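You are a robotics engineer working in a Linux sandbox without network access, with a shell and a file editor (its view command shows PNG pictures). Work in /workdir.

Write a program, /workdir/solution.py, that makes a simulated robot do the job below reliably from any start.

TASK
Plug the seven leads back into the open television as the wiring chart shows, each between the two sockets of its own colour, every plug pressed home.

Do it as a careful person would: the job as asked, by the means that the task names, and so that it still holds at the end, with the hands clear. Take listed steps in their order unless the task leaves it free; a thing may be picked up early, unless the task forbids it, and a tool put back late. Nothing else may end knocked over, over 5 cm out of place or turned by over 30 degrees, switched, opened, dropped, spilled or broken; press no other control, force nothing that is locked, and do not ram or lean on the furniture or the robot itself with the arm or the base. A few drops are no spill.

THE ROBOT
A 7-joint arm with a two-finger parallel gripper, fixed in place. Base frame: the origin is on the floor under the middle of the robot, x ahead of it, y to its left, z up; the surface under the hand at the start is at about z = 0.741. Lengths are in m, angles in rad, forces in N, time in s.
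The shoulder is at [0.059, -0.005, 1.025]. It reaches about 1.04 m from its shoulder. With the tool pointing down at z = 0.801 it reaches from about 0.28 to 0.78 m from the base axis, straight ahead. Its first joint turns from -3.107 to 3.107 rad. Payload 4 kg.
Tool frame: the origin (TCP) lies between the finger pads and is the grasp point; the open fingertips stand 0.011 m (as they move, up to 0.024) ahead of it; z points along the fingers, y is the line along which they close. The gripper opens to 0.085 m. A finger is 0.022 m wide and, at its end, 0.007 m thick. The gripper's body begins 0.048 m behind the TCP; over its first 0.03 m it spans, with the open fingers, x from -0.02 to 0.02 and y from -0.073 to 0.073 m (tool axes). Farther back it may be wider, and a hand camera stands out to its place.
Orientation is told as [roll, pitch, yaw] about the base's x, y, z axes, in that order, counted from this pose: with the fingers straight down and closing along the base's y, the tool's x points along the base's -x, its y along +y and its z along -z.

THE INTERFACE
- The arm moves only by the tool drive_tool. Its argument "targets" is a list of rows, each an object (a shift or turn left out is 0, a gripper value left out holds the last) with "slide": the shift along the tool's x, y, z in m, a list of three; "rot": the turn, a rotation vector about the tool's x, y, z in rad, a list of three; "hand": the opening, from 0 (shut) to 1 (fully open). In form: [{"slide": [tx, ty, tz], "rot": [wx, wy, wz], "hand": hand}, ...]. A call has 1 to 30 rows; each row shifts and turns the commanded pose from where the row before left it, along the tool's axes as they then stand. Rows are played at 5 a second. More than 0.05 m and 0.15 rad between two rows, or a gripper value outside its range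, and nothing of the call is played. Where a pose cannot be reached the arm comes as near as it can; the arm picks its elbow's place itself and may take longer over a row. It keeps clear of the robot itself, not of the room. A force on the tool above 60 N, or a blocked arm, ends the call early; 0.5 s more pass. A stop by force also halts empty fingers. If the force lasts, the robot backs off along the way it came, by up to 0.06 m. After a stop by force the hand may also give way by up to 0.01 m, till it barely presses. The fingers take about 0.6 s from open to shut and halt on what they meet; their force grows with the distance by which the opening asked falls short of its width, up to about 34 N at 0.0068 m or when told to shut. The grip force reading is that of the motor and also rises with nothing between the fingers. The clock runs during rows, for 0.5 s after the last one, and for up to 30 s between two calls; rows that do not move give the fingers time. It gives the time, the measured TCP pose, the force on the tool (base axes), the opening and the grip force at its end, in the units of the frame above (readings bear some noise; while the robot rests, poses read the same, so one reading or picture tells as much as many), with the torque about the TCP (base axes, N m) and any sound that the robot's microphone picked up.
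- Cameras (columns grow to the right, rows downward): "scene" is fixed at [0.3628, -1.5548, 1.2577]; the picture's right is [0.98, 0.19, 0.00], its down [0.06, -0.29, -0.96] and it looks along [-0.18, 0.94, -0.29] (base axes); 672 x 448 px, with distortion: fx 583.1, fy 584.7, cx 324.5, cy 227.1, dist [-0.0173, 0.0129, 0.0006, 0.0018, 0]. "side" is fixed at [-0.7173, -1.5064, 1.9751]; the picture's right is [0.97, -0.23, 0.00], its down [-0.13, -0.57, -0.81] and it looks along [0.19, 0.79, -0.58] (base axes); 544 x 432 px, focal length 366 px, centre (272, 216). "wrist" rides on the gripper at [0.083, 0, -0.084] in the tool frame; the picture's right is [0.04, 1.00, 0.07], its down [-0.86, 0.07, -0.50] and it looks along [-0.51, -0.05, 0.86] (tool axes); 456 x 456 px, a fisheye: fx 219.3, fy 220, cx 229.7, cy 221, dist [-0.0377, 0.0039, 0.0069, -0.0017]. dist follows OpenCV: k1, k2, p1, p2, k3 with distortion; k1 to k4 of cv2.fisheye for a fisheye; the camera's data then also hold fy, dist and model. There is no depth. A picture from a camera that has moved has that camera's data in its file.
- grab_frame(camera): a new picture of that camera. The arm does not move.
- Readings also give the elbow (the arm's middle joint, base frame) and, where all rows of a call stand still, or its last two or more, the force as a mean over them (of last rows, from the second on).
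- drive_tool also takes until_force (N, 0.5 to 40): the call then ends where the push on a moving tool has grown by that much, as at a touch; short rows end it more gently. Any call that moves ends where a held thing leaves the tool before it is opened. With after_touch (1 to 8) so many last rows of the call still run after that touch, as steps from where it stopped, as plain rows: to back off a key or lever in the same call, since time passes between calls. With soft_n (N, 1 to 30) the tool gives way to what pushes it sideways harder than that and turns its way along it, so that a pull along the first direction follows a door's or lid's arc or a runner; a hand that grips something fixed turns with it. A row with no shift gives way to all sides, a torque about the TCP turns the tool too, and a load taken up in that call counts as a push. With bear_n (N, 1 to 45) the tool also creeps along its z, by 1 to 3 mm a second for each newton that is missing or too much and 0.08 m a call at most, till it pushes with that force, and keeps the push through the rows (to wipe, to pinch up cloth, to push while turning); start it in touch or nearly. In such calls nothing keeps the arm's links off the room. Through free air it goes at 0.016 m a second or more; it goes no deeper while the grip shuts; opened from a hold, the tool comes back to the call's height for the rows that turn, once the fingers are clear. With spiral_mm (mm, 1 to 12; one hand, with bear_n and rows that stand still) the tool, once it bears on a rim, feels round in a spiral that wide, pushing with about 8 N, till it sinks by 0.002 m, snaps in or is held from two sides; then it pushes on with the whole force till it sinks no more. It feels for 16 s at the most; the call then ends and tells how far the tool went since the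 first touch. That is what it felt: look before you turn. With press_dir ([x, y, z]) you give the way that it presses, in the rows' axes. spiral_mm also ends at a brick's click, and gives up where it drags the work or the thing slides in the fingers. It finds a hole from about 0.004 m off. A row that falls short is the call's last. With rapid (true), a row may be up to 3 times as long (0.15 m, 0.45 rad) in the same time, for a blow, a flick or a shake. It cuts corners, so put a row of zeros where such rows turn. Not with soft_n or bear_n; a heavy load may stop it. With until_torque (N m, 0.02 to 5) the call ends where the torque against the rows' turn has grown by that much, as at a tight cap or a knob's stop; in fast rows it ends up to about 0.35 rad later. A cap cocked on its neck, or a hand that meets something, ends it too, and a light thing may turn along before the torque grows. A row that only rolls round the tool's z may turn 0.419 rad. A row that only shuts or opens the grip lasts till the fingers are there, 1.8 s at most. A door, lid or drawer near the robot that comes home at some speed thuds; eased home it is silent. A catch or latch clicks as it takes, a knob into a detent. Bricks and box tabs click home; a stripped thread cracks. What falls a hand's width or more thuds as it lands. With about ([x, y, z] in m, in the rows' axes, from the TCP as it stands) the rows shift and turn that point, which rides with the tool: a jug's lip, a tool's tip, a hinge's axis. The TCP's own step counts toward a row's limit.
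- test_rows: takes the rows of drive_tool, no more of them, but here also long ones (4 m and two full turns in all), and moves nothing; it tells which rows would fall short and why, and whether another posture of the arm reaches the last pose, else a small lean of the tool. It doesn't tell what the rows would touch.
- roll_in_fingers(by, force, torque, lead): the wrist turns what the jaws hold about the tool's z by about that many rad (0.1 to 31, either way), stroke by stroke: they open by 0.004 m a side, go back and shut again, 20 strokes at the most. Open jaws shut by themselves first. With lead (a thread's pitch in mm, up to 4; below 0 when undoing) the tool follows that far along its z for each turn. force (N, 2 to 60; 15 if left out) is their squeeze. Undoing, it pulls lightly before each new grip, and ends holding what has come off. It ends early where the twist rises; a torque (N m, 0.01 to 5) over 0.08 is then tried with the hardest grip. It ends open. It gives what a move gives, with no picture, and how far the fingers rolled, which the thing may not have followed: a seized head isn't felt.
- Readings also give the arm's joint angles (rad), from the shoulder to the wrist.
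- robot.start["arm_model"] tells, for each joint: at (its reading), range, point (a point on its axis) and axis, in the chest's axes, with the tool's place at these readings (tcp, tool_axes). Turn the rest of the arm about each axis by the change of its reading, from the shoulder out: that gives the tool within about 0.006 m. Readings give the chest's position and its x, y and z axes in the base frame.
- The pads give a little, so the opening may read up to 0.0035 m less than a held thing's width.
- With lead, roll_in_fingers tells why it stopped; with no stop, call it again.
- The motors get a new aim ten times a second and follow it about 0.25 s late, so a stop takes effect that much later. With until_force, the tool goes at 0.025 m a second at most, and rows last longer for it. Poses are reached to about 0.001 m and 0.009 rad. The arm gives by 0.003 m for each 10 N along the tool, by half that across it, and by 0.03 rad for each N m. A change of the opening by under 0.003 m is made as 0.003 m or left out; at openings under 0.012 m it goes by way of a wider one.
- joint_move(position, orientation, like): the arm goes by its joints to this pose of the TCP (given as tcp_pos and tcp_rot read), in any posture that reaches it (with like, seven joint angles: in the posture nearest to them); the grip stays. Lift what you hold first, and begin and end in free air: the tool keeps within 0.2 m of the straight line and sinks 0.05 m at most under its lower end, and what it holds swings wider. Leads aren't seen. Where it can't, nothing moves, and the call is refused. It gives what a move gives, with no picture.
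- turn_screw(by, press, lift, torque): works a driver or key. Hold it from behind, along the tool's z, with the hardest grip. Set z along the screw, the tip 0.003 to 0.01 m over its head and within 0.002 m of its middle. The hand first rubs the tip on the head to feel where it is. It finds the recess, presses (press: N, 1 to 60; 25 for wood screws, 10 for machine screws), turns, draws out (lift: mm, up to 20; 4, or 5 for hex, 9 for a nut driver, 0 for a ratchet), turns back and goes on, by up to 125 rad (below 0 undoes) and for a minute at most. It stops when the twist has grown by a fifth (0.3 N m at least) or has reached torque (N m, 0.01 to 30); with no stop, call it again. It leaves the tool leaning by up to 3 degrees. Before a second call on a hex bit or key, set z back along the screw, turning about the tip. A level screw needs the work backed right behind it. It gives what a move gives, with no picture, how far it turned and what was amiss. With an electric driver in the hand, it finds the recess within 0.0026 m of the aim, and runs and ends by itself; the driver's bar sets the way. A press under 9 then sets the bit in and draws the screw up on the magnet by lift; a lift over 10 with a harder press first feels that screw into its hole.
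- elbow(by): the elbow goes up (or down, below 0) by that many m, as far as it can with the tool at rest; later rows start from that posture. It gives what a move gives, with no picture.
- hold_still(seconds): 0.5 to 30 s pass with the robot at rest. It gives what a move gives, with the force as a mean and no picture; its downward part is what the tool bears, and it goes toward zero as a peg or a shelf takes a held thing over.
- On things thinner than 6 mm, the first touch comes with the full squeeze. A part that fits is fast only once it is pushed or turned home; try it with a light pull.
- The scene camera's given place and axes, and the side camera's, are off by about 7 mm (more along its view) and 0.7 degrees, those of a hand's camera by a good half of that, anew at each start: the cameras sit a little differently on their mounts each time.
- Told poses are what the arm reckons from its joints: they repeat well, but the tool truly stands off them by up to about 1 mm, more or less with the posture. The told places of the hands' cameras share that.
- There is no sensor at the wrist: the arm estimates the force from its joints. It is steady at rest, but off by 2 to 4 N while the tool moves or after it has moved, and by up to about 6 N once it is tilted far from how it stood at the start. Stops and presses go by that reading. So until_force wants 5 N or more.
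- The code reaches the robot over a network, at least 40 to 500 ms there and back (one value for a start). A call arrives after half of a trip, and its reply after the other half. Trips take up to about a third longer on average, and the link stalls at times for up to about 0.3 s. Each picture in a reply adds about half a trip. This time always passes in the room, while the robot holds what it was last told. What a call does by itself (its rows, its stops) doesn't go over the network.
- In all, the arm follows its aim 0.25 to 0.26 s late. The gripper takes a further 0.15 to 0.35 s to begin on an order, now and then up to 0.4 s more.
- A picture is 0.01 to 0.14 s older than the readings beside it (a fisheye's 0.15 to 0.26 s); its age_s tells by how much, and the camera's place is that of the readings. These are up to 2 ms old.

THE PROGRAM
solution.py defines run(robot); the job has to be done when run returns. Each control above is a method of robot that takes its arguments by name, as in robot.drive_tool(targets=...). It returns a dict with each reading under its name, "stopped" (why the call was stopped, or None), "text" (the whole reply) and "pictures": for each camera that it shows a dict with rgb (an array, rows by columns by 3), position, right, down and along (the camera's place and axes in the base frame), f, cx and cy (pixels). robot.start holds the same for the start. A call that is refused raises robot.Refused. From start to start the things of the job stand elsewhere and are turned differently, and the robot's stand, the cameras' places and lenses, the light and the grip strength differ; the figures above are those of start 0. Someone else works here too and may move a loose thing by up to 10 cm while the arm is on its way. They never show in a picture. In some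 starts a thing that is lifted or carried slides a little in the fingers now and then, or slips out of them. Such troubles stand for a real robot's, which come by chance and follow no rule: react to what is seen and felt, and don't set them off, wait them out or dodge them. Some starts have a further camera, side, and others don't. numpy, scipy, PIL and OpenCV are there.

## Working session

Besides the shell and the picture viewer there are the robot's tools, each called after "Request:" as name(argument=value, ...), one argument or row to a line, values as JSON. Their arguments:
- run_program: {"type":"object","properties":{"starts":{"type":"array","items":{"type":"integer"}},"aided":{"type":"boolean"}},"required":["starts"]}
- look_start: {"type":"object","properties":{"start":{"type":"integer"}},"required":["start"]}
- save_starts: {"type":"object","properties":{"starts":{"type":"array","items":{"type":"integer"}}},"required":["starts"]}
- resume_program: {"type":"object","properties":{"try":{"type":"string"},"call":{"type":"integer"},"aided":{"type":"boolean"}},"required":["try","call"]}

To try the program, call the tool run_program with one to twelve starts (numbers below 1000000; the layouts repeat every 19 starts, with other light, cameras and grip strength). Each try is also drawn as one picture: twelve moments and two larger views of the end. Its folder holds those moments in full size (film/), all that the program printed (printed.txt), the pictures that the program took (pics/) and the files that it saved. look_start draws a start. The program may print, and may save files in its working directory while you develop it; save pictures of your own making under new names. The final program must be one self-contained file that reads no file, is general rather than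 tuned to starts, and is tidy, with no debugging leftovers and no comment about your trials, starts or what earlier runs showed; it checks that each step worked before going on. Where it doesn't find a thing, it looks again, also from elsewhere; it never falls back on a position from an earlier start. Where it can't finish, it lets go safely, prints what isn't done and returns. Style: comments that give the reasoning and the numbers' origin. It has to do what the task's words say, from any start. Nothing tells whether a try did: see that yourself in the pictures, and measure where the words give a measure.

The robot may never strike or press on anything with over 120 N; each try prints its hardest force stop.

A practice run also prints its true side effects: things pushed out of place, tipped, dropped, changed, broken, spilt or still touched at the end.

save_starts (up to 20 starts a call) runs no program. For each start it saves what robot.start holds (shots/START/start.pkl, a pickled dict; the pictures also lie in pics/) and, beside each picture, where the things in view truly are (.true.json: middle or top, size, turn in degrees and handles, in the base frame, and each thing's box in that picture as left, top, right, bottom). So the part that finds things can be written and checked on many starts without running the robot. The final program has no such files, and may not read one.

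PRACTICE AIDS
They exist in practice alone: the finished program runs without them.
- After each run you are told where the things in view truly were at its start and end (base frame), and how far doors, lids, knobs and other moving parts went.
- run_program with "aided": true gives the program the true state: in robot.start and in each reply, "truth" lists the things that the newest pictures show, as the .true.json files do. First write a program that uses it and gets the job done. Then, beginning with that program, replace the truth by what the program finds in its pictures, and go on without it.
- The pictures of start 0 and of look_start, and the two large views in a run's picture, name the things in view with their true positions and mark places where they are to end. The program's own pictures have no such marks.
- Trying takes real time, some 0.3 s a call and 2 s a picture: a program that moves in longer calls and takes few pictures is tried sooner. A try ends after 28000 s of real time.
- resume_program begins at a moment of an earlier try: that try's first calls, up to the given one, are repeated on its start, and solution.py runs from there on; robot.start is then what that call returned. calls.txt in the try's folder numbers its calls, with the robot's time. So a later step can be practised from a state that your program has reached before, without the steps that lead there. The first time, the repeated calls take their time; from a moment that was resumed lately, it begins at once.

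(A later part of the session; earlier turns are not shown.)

```bash
cd /workdir; cat src/p7_job.py src/p4_arm.py
```

```text
# ---------------------------------------------------------------------------
# Pressing a plug home
# ---------------------------------------------------------------------------

# Arm and grip together give about this much for each newton, downward and sideways.
GIVE_DOWN, GIVE_ASIDE = 0.45 * MM, 0.2 * MM


class Insertion:
    """Feels for a slot with the held plug and presses it in until it snaps.

    The plug is lifted between tries: dragged over the socket, it would pivot in the fingers.
    """

    def __init__(self, arm, home, held):
        self.arm, self.home, self.down = arm, home, home.R[:, 0]
        # The hand's pose that has the plug's tip in the slot's mouth.
        self.top = (home * held.inverse()).shifted(-TIP_LENGTH * self.down)
        self.unloaded = arm.force
        arm.sounds = ''

    @property
    def snapped(self):
        return 'snap' in self.arm.sounds

    @property
    def depth(self):
        return (self.arm.pose.p - self.top.p) @ self.down

    @property
    def load(self):
        return (self.unloaded - self.arm.force) @ self.down

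    def slide(self, by):
        """Shifts the arm's aim, which under load lies ahead of where the hand is."""
        return self.arm.drive([{'slide': (by @ self.arm.pose.R).tolist()}])

    def touch(self, aim):
        """Sets the plug down with about 7 N, by aiming 3 mm too deep."""
        self.arm.follow([aim.shifted(-0.007 * self.down), aim.shifted(-0.003 * self.down)], 0.1)
        self.unloaded = self.arm.force
        self.arm.follow([aim.shifted(0.003 * self.down)], 0.07)

    def lift(self):
        self.slide(-(max(self.load, 0) * GIVE_DOWN + max(self.depth, 0) + 0.006) * self.down)

    def find_level(self):
        """Feels the socket's top beside the slot: pictures tell a held plug's length least well."""
        self.top = self.top.shifted(-0.003 * self.down)
        for _ in range(6):
            self.touch(self.top.shifted(0.006 * self.home.R[:, 2]))
            depth = self.depth
            self.top = self.top.shifted(depth * self.down)
            DBG('   level', depth * 1e3, self.arm.force - self.unloaded)
            if depth < 1.5 * MM:
                self.lift()
            if abs(depth) < 1.0 * MM:
                return
        raise Setback('its socket is not to be felt')

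    def rock(self):
        """Rocks the plug by 5 degrees each way about the slot's mouth, to free it if wedged."""
        here, mouth = self.arm.pose, self.home.out((BODY_HALF[0], 0, 0))
        spins = [turn(angle * here.R[:, 1]) for angle in (0, 0.04, 0.085, 0, -0.085, -0.04, 0)]
        self.arm.drive(as_rows([Pose(mouth + R @ (here.p - mouth), R @ here.R) for R in spins]))

    def push(self):
        """Pushes harder, 4 N at a time, for as long as the plug gives way. Returns the load.

        A slot resists like a spring, with up to 45 N at 4 mm, and then takes the plug in.
        """
        start, rocked = self.arm.pose.p, False
        for step in range(16):
            DBG('    push', (self.arm.pose.p - self.top.p) @ self.home.R * 1e3, (self.arm.force - self.unloaded) @ self.home.R, self.snapped)
            if self.load > (14 if self.snapped else 48) or self.depth > TIP_LENGTH + 1.5 * MM:
                break
            due = min(0.2 + 0.3 * step, 3) * MM
            if not self.snapped and (MM < self.depth < due and not rocked
                                     or self.load > 27 and self.depth > 2.5 * MM):
                self.rock()
                rocked = True
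            if not self.snapped and self.depth < due:
                break
            # Giving way to the sideways force lets the slot centre the plug. Beyond the 1.5 mm
            # that its mouth can guide, that would only tip the plug in the fingers.
            aside = np.clip(self.arm.force - self.unloaded + self.load * self.down, -8, 8)
            guided = np.linalg.norm(np.cross(self.arm.pose.p - start, self.down)) < 1.5 * MM
            if not self.slide(0.002 * self.down + 0.7 * guided * GIVE_ASIDE * aside):
                break
        return self.load

    def push_afresh(self, width):
        """Half way in, a plug stands by itself. A fresh grip, higher up, takes out any wedging."""
        self.slide(-max(self.load, 0) * GIVE_DOWN * self.down)
        self.arm.grip(width + 0.008)
        self.slide((0.003 - self.depth) * self.down)
        self.arm.grip(0)
        self.slide(0.003 * self.down)
        self.push()

    def attempt(self, width, doubt):
        """Tries the likeliest places for the slot; whether the plug snapped in."""
        DBGS('press', top=self.top, home=self.home)
        self.find_level()
        # The aim is least sure in the direction of the lean, which the camera looks along.
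        pads = unit(self.top.R[:, 1] - (self.top.R[:, 1] @ self.down) * self.down)
        grid = plane_grid(7 * MM, 5 * MM, 0.25 * MM)
        chance = np.exp(-np.hypot(grid[..., 0] / 1.2, grid[..., 1] / 0.7) / MM / np.sqrt(doubt))
        offsets = grid @ np.array([np.cross(pads, self.down), pads, self.down])
        for _ in range(12):
            self.touch(self.top.shifted(offsets.reshape(-1, 3)[cv2.blur(chance, (9, 9)).argmax()]))
            tried = self.arm.pose.p - self.top.p - self.depth * self.down
            DBG('   feel', tried @ self.home.R * 1e3, self.depth * 1e3)
            load = self.push()
            if not self.snapped and self.depth > 4 * MM:
                self.push_afresh(width)
            DBGS('pushed', pose=self.arm.pose, snapped=self.snapped, top=self.top)
            if self.snapped:
                self.slide(-max(self.load, 0) * GIVE_DOWN * self.down)
                return True
            # After a hard or a deep push the plug may sit differently in the fingers.
            shaken = load > 20 or self.depth > 2.5 * MM
            self.top = self.top.shifted(0.3 * self.depth * self.down)
            self.lift()
            if shaken:
                break
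            chance /= 1 + (1.4 * MM / (np.linalg.norm(offsets - tried, axis=-1) + 0.2 * MM)) ** 6
        return False


# ---------------------------------------------------------------------------
# The job
# ---------------------------------------------------------------------------

class Job:
    def __init__(self, robot):
        self.arm = Arm(robot)
        self.scout = Scout(self.arm)
        self.trail = []     # the hand's way since it last took hold of something

    @property
    def room(self):
        return self.scout.room

    def prepare(self, planner):
        """Looks closely at a lead's plugs, until the best plan is for one that has been seen."""
        lead, inspected = planner.lead, []
        if not lead.loose:
            lead.mirages = []
            raise Setback('it is not to be seen')
        while True:
            unseen = [plug for plug in lead.loose if plug not in inspected]
            plan = planner.plan() if inspected or len(unseen) > 1 else None
            if plan and plan.grasp.plug in inspected:
                return plan
            if not unseen:
                lead.moved()
                raise Setback('there is no way to take its plug')
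            inspected.append(self.scout.inspect(lead, plan.grasp.plug if plan else unseen[0]))

    def lower_onto(self, lead, grasp):
        """Lowers the open hand round a plug, and returns where the plug then is.

        The hand's back may press on the cord and shift the plug, so it is watched on the way.
        """
        arm, plug, tool = self.arm, grasp.plug, grasp.tool
        for height in (0.02, 0, 0, 0):
            arm.follow([tool.shifted(height * UP)], 0.3, 8)
            misfit, seen = track_plug(self.scout.look(), lead.paint, self.room.tv, plug)
            DBG('   near', height, misfit, (seen.p - plug.p) * 1e3, DBGypr(self.room.tv.inverse() * seen), bool(arm.state['stopped']), (arm.pose.p - tool.p) * 1e3, DBGT(lead.name, seen))
            DBGS('near', name=lead.name, guess=plug, plug=seen, h=height, seated=list(lead.seated))
            if misfit > 0.8:
                raise Setback('its plug went out of sight')
            plug = seen
            spin = turn(rotvec(shortest_turn(grasp.plug.R[:, 0], plug.R[:, 0])) * UP)
            tool = Pose(plug.p + spin @ (grasp.tool.p - grasp.plug.p), spin @ grasp.tool.R)
            tool.p[2] = grasp.tool.p[2]
            if height:
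                arm.follow([tool.shifted(height * UP)], 0.3)
            elif np.all(np.array(arm.pose.gap(tool)) < (2 * MM, 0.12)):
                break
        return plug

    def take(self, lead, grasp):
        """Takes hold of a plug or its cord. Returns the grasp as it came out."""
        arm = self.arm
        if grasp.tail:
            # A cord on the ground is only caught by fingertips that bear on the ground.
            arm.follow([grasp.tool.shifted(-0.002 * UP)], 0.3, 8)
        else:
            plug = self.lower_onto(lead, grasp)
            grasp = grasp._replace(plug=plug, held=arm.pose.inverse() * plug)
        arm.grip(0)
        DBG('   width', arm.opening, 'wanted', grasp.width, arm.force)
        DBGS('took', view=grasp.tail and arm.look() and 0)
        if not arm.holds:
            raise Setback('the fingers closed on nothing')
        self.trail = [arm.pose]
        return grasp._replace(tool=arm.pose)

    def firm_up(self, lead, grasp):
        """Makes sure that the pads lie flat on a pair of faces, and looks how the plug sits."""
        widths = 2 * BODY_HALF[1:]
        if np.abs(self.arm.opening - widths).min() > MM:
            self.arm.drive([{}] * 10)       # a skewed plug may need a moment to turn flat
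        off = np.abs(self.arm.opening - widths)
        if off.min() > 1.5 * MM:
            raise Setback('the pads did not close flat on its plug')
        grasp = grasp._replace(held=squared_up(grasp.held, 1 + off.argmin()), width=widths[off.argmin()])
        return self.look_in_hand(lead, grasp, 1, 0)

    def look_in_hand(self, lead, grasp, doubt, noise):
        """The grasp with the plug's pose looked at anew, if it has slid by more than 'noise'."""
        if abs(self.arm.opening - grasp.width) > 2.5 * MM:
            raise Setback('its plug slipped in the fingers')
        seen = fit_held(self.arm.look(), lead.paint, grasp.held, doubt)
        DBG('   held', grasp.held.into(seen.p) * 1e3, np.degrees(rotvec(grasp.held.R.T @ seen.R)), self.arm.opening, DBGT(lead.name, self.arm.pose * seen))
        DBGS('held', name=lead.name, guess=grasp.held, seen=seen)
        return grasp._replace(held=seen) if grasp.held.gap(seen)[0] > noise else grasp

    def carry(self, plan, held):
        """Takes the held plug to just over its place, ready to stop if the lead is caught."""
        arm = self.arm
        # The television starts to slide at about 12 N; a corner of it weighs 17 N.
        guards = (32 if plan.pinned else 15, None, 18)
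        for path, guard in zip(plan.route(arm.pose, held, plan.home), guards):
            self.trail += in_steps([arm.pose] + path, 0.02, 0.06)
            if path and not arm.follow(path, 0.4, guard):
                DBG('   carry stop', arm.state['stopped'], arm.force, arm.opening, arm.joints)
                raise Setback('the lead was held back or lost on the way')
            if plan.pinned:
                self.scout.level_tv()

    def lay_down(self, lead, plan, held):
        self.carry(plan, held)
        self.arm.follow([plan.home * held.inverse()], 0.3, 6)
        # It has been laid as well as can be, so from there even a poor plan is worth a try.
        lead.misses, lead.detour = lead.misses + 1, 1.5 * DETOUR
        lead.moved(filter(None, (plan.home.nudged([plan.grasp.tail, 0, 0, 0, 0, 0]), plan.lying)))

    def plug_in(self, planner, plan, grasp):
        """Brings the held plug to a socket and presses it home."""
        lead = planner.lead
        distance, angle = grasp.held.gap(plan.grasp.held)
        if distance > 0.004 or angle > 0.15:
            plan = planner.plan_on(planner.to_sockets([grasp]))
            DBGP(plan, self.room.tv)
            if plan is None:
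                raise Setback('its plug sits badly in the fingers')
        lead.moved()
        self.carry(plan, grasp.held)
        for doubt in (1, 3, 4):
            self.arm.follow([(plan.home * grasp.held.inverse()).shifted(HOVER * UP)], 0.3)
            # Seen from the cord's side, a plug stands out poorly against its socket.
            noise = 1.5 * MM if grasp.held.R[0, 0] > 0 else 3 * MM
            grasp = self.look_in_hand(lead, grasp, doubt, noise / doubt)
            if Insertion(self.arm, plan.home, grasp.held).attempt(grasp.width, doubt):
                lead.seated.append(plan.socket)
                lead.moved([plan.lying] if plan.lying else [])
                lead.misses, lead.detour, lead.mirages = 0, DETOUR, []
                return
        raise Setback('its plug did not snap in')

    def put_aside(self, planner, grasp):
        """Lays a plug that cannot go on where it is easy to take again, or else where it was."""
        arm, lead = self.arm, planner.lead
        plan = arm.holds and not arm.state['stopped'] and planner.plan_on(
            planner.to_ground([grasp._replace(tool=arm.pose)]))
        lead.moved()
        DBGP(plan or None, self.room.tv)
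        with contextlib.suppress(Setback):
            if plan:
                self.lay_down(lead, plan, grasp.held)
        if arm.holds and not lead.loose:
            reached = np.argmin([np.dot(pose.gap(arm.pose), (1, 0.2)) for pose in self.trail])
            arm.follow([pose.shifted(0.01 * UP) for pose in self.trail[reached::-1]], 0.4, 30)
            if arm.pose.gap(self.trail[0])[0] < 0.02:
                arm.follow(self.trail[:1], 0.3, 6)

    def let_go(self):
        """Opens the fingers and draws them out of the cords.

        A cord may lie over a leaning finger or be wound round it. So the hand backs out along its
        lean and comes upright, and wherever it feels a pull it goes back and tries another way.
        """
        arm, room = self.arm, self.room
        arm.grip(max(arm.opening, 0.012) + 0.01)
        across = unit(np.cross(UP, arm.pose.R[:, 1]))
        away = np.clip(-3 * arm.pose.R[:, 2] @ across, -1, 1) * across
        for out, up in ((0.03, 0.01), (0.03, 0.022), (0.02, 0.03), (0.01, 0.035)):
            low = arm.pose.shifted(out * away + up * UP)
            if min(room.hand_clearance(low, arm.opening)) > 0.004 and arm.margin_from_here([low], room) > 0:
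                break
        arm.follow([low], 0.5, 10)
        low, top = arm.pose, room.above(arm.pose)
        ways = ((0.02, 1, 0), (0.08, 0.3, 0), (0, 1, 1.5), (0, 1, -1.5), (-0.08, 1, 0), (0, 1, 3), (0, 1, -3))
        for (opening, guard), (sway, share, yaw) in itertools.product(((None, 8), (0.045, 12)), ways):
            R = turn(yaw * UP) @ low.toward(top, share).R
            path = [Pose(low.toward(top, 0.35).p + sway * away, R), Pose(top.p, R)]
            if room.passable(path) and arm.margin_from_here(path, room) > -0.05:
                if opening:
                    arm.grip(opening)
                arm.follow(path, 0.5, guard)
                if not arm.state['stopped']:
                    break
                DBG('   snag', sway, yaw, arm.state['stopped'][:50], arm.force, self.room.tv.into(arm.pose.p))
                DBGS('snag', view=arm.look() and 0)
                arm.follow([low], 0.5)
        arm.rise(room)

    def take_turn(self, planner):
        """Takes one loose plug of a lead to its socket, or to a better place to take it from."""
        lead, leads = planner.lead, self.scout.leads
        plan = self.prepare(planner)
        DBGP(plan, self.room.tv)
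        DBGS('state', tv=self.room.tv, leads={x.name: (list(x.seated), list(x.loose), x.misses) for x in self.scout.leads}, cords={x.name: x.cord and list(x.cord) for x in self.scout.leads})
        # If taking it from here fails, laying it elsewhere becomes the better bet.
        lead.detour *= 0.7
        self.arm.grip(plan.grasp.opening)
        self.room.furnish(leads)
        if not self.arm.get_ready(path_of(plan), self.room):
            raise Setback('the arm did not get over its plug')
        self.room.furnish(leads, lead, lead.loose)
        touching = [other for other in leads if other is not lead and np.linalg.norm(
            lead.course[:, None] - other.course, axis=-1).min(initial=1) < 0.015]
        grasp = None
        try:
            grasp = self.take(lead, plan.grasp)
            lead.loose.remove(plan.grasp.plug)
            if plan.socket is None:
                self.lay_down(lead, plan, grasp.held)
            else:
                grasp = self.firm_up(lead, grasp)
                self.plug_in(planner, plan, grasp)
        except Setback:
            if grasp:
                self.put_aside(planner, grasp)
            raise
        finally:
            self.let_go()
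            for other in touching:
                other.moved()

    def wire_lead(self, wanted):
        """Works on a lead for up to ten turns, clearing the television of stray leads first."""
        for _ in range(10):
            if wanted.done:
                break
            DBG('==', wanted.name, len(wanted.seated), 't', self.arm.state['time_s'], DBGN())
            self.scout.follow_tv()
            self.scout.search()
            lead = self.scout.stray() or wanted
            try:
                self.take_turn(Planner(self.arm, self.room, self.scout.leads, lead, lead is not wanted))
            except Setback as setback:
                print(f'{lead.name} lead: {setback}')
                lead.misses += 1
            if 'pop' in self.arm.sounds:
                self.arm.sounds = ''
                self.scout.check_sockets()

    def wire(self):
        """Gives each lead its turns, then checks all sockets; three times round at the most."""
        for _ in range(3):
            for lead in self.scout.leads:
                self.wire_lead(lead)
            self.scout.check_sockets()
            if all(lead.done for lead in self.scout.leads):
                break


def run(robot):
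    job = Job(robot)
    try:
        job.scout.survey()
        job.wire()
    except (Setback, robot.Refused) as trouble:
        print(f'Giving up: {trouble}')
    done = [lead.name for lead in job.scout.leads if lead.done]
    missing = [name for name in COLOURS if name not in done]
    print(f'Not plugged in at both ends: {", ".join(missing)}' if missing
          else 'All seven leads are plugged in.')
# ---------------------------------------------------------------------------
# The arm
# ---------------------------------------------------------------------------

# Every joint mid-range: the hand points down from well above the bench, its camera ahead.
NEUTRAL = [0.0, 0.1, 0.0, 1.6, 0.0, 1.3, 0.0]


class Setback(Exception):
    """A step did not work out."""


def in_steps(path, shift, angle):
    """The poses after the first along a path, at most a shift and an angle apart."""
    steps = []
    for a, b in zip(path, path[1:]):
        distance, turned = a.gap(b)
        n = int(np.ceil(max(distance / shift, turned / angle, 1e-6)))
        steps += [a.toward(b, (i + 1) / n) for i in range(n)]
    return steps


def as_rows(poses):
    steps = [a.inverse() * b for a, b in zip(poses, poses[1:])]
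    return [{'slide': step.p.tolist(), 'rot': rotvec(step.R).tolist()} for step in steps]


class Kinematics:
    """The told arm model, worked for many postures at once."""

    def __init__(self, start):
        model = start['arm_model']
        chest = Pose(start['chest position'], np.array(start['chest axes']).T)
        self.at = np.array(model['at'])
        self.low, self.high = np.array(model['range']).T
        self.points = chest.out(model['point'])
        self.axes = unit(np.array(model['axis']) @ chest.R.T)
        self.tool = Pose(start['tcp_pos'], tool_axes(start['tcp_rot']))
        self.skew = np.cross(np.eye(3), self.axes[:, None])

    def forward(self, q):
        """Tool place and axes, and a point on each joint's axis with its direction."""
        angle = (q - self.at)[..., None, None]
        spins = np.eye(3) + np.sin(angle) * self.skew + (1 - np.cos(angle)) * (self.skew @ self.skew)
        R, point = np.tile(np.eye(3), (len(q), 1, 1)), np.tile(self.points[0], (len(q), 1))
        points, axes = [], []
        for j, link in enumerate(np.diff(np.vstack([self.points, self.tool.p]), axis=0)):
            points.append(point)
            axes.append(R @ self.axes[j])
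            R = R @ spins[:, j]
            point = point + R @ link
        return point, R @ self.tool.R, np.stack(points, 1), np.stack(axes, 1)

    def step(self, q, pose):
        """One least-motion step toward a pose; also how far off it was before (m)."""
        p, R, points, axes = self.forward(q)
        lever = 0.3         # the hand's length, to weigh turns against shifts
        error = np.hstack([pose.p - p, lever * rotvec(pose.R @ R.transpose(0, 2, 1))])
        J = np.concatenate([np.cross(axes, p[:, None] - points), lever * axes], -1)
        dq = (J @ np.linalg.solve(J.transpose(0, 2, 1) @ J + 1e-5 * np.eye(6), error[..., None]))
        dq = dq[..., 0] / np.maximum(np.abs(dq).max(1) / 0.5, 1)
        return q + dq, np.linalg.norm(error, axis=1)

    def postures(self, pose):
        """A spread of postures that reach a pose."""
        q = np.random.default_rng(0).uniform(self.low, self.high, (60, 7)) * 0.8
        q[:, 0], q[:, 1] = azimuth(pose.p) + 0.5 * q[:, 0], 0.6 * np.abs(q[:, 1])
        for _ in range(25):
            q, off = self.step(q, pose)
            q = np.clip(q, self.low + 0.05, self.high - 0.05)
        return q[off < MM]

    def margins(self, q, path, room):
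        """For each starting posture, the least room (rad) that is left along a path.

        The arm follows rows by least joint motion, so where it ends up can be foreseen, except
        close to a straight wrist. Below 0 the path fails. 1 cm off an obstacle counts 0.1 rad.
        """
        margin = np.full(len(q), 0.5)
        for pose in in_steps(path, 0.03, 0.1):
            if not (margin > -0.05).any():
                break
            before, (q, _) = q, self.step(q, pose)
            points = self.forward(q)[2]
            margin = np.min([margin, (q - self.low).min(1), (self.high - q).min(1),
                             0.5 - np.abs(q - before).max(1), 0.1 + 0.5 * np.abs(q[:, 5]),
                             q[:, 3] - 0.25, 10 * room.arm_clearance(points, pose)], 0)
        return margin


class Arm:
    """Moves the robot and keeps its last readings."""

    def __init__(self, robot):
        self.robot, self.state = robot, robot.start
        self.kinematics = Kinematics(robot.start)
        self.mount = np.zeros(6)    # how far the wrist camera sits off its told place
        self.sounds = ''            # what has been heard lately

    @property
    def pose(self):
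        return Pose(self.state['tcp_pos'], tool_axes(self.state['tcp_rot']))

    @property
    def joints(self):
        return np.array(self.state['joint angles'])

    @property
    def opening(self):
        return self.state['grip_width']

    @property
    def holds(self):
        # Shut pads read nothing when they are empty, and 2 mm on a cord.
        return self.opening > MM

    @property
    def force(self):
        return np.array(self.state['ft_force'])

    def drive(self, rows, **options):
        """Plays rows; False if something stopped them."""
        try:
            self.state = self.robot.drive_tool(targets=rows, **options)
        except self.robot.Refused as refusal:
            raise Setback(f'a move was refused ({refusal})') from refusal
        self.sounds += str(self.state.get('heard') or '')
        return not self.state['stopped']

    def follow(self, path, pace=1.0, guard=None):
        """Goes through poses in straight lines; False if stopped, as by 'guard' newtons more."""
        steps = in_steps([self.pose] + path, 0.045 * pace, 0.14 * pace)
        rows = as_rows([self.pose] + steps)
        options = {'until_force': guard} if guard else {}
        if not all(self.drive(rows[i:i + 30], **options) for i in range(0, len(rows), 30)):
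            return False
        # A row out of reach falls short without a word.
        distance, angle = self.pose.gap(path[-1])
        return distance < 0.015 and angle < 0.06

    def grip(self, opening):
        self.drive([{'hand': min(opening / 0.085, 1.0)}, {}])

    def look(self):
        # A fisheye picture is up to 0.26 s old, so the hand has to stand that long first.
        self.drive([{}])
        picture = self.robot.grab_frame(camera='wrist')['pictures']['wrist']
        return View(picture, self.pose, self.opening, self.mount)

    def margin_from_here(self, path, room):
        return self.kinematics.margins(self.joints[None], [self.pose] + path, room)[0]

    def postures_for(self, path, room):
        """(margin, posture) for starting a path from above: roomy and near ones first."""
        above = room.above(path[0])
        q = self.kinematics.postures(above)
        if not len(q):
            return []
        margins = self.kinematics.margins(q, [above] + path, room)
        merit = np.minimum(margins, 0.35) * (1 - 0.08 * np.abs(q - self.joints).max(1))
        return [(margins[k], q[k]) for k in np.argsort(-merit) if margins[k] > 0]

    def move_joints(self, pose, posture):
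        """Goes by the joints to a pose, in a posture like the given one; False if refused."""
        try:
            self.state = self.robot.joint_move(
                position=pose.p.tolist(), orientation=tool_rpy(pose.R).tolist(), like=list(posture))
        except self.robot.Refused:
            DBG('   refused', posture)
            return False
        return True

    def change_posture(self, posture, room):
        """Goes by the joints to a posture, unless the hand would swing into the chart."""
        p, R = self.kinematics.forward(np.linspace(self.joints, posture, 12))[:2]
        swing = list(map(Pose, p, R))
        return room.passable(swing) and self.move_joints(swing[-1], posture)

    def get_ready(self, path, room):
        """Takes the empty hand to a path's start, in a posture that can follow all of it."""
        def direct():
            way = room.way(self.pose, path[0])
            clear = room.passable([self.pose] + way)
            return self.margin_from_here(way + path, room) if clear else -1, way

        margin, way = direct()
        if margin < 0.15:
            better = [q for m, q in self.postures_for(path, room) if m > 1.3 * margin]
            DBG('   posture', margin, len(better))
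            if better:
                self.rise(room)
                if not any(self.change_posture(q, room) for q in better[:6]):
                    self.change_posture(NEUTRAL, room)
                    self.change_posture(better[0], room)
                margin, way = direct()
        # The arm has a joint to spare, with which it gets round a limit that it only grazes.
        return margin > -0.05 and self.follow(way)

    def rise(self, room):
        """Goes up to travelling height, or as far as the joints allow."""
        for share, top in itertools.product((1, 0.6, 0.3), (room.above, room.raised)):
            up = self.pose.toward(top(self.pose), share)
            if self.margin_from_here([up], room) > 0 and room.passable([self.pose, up]):
                return self.follow([up])
        return False
```

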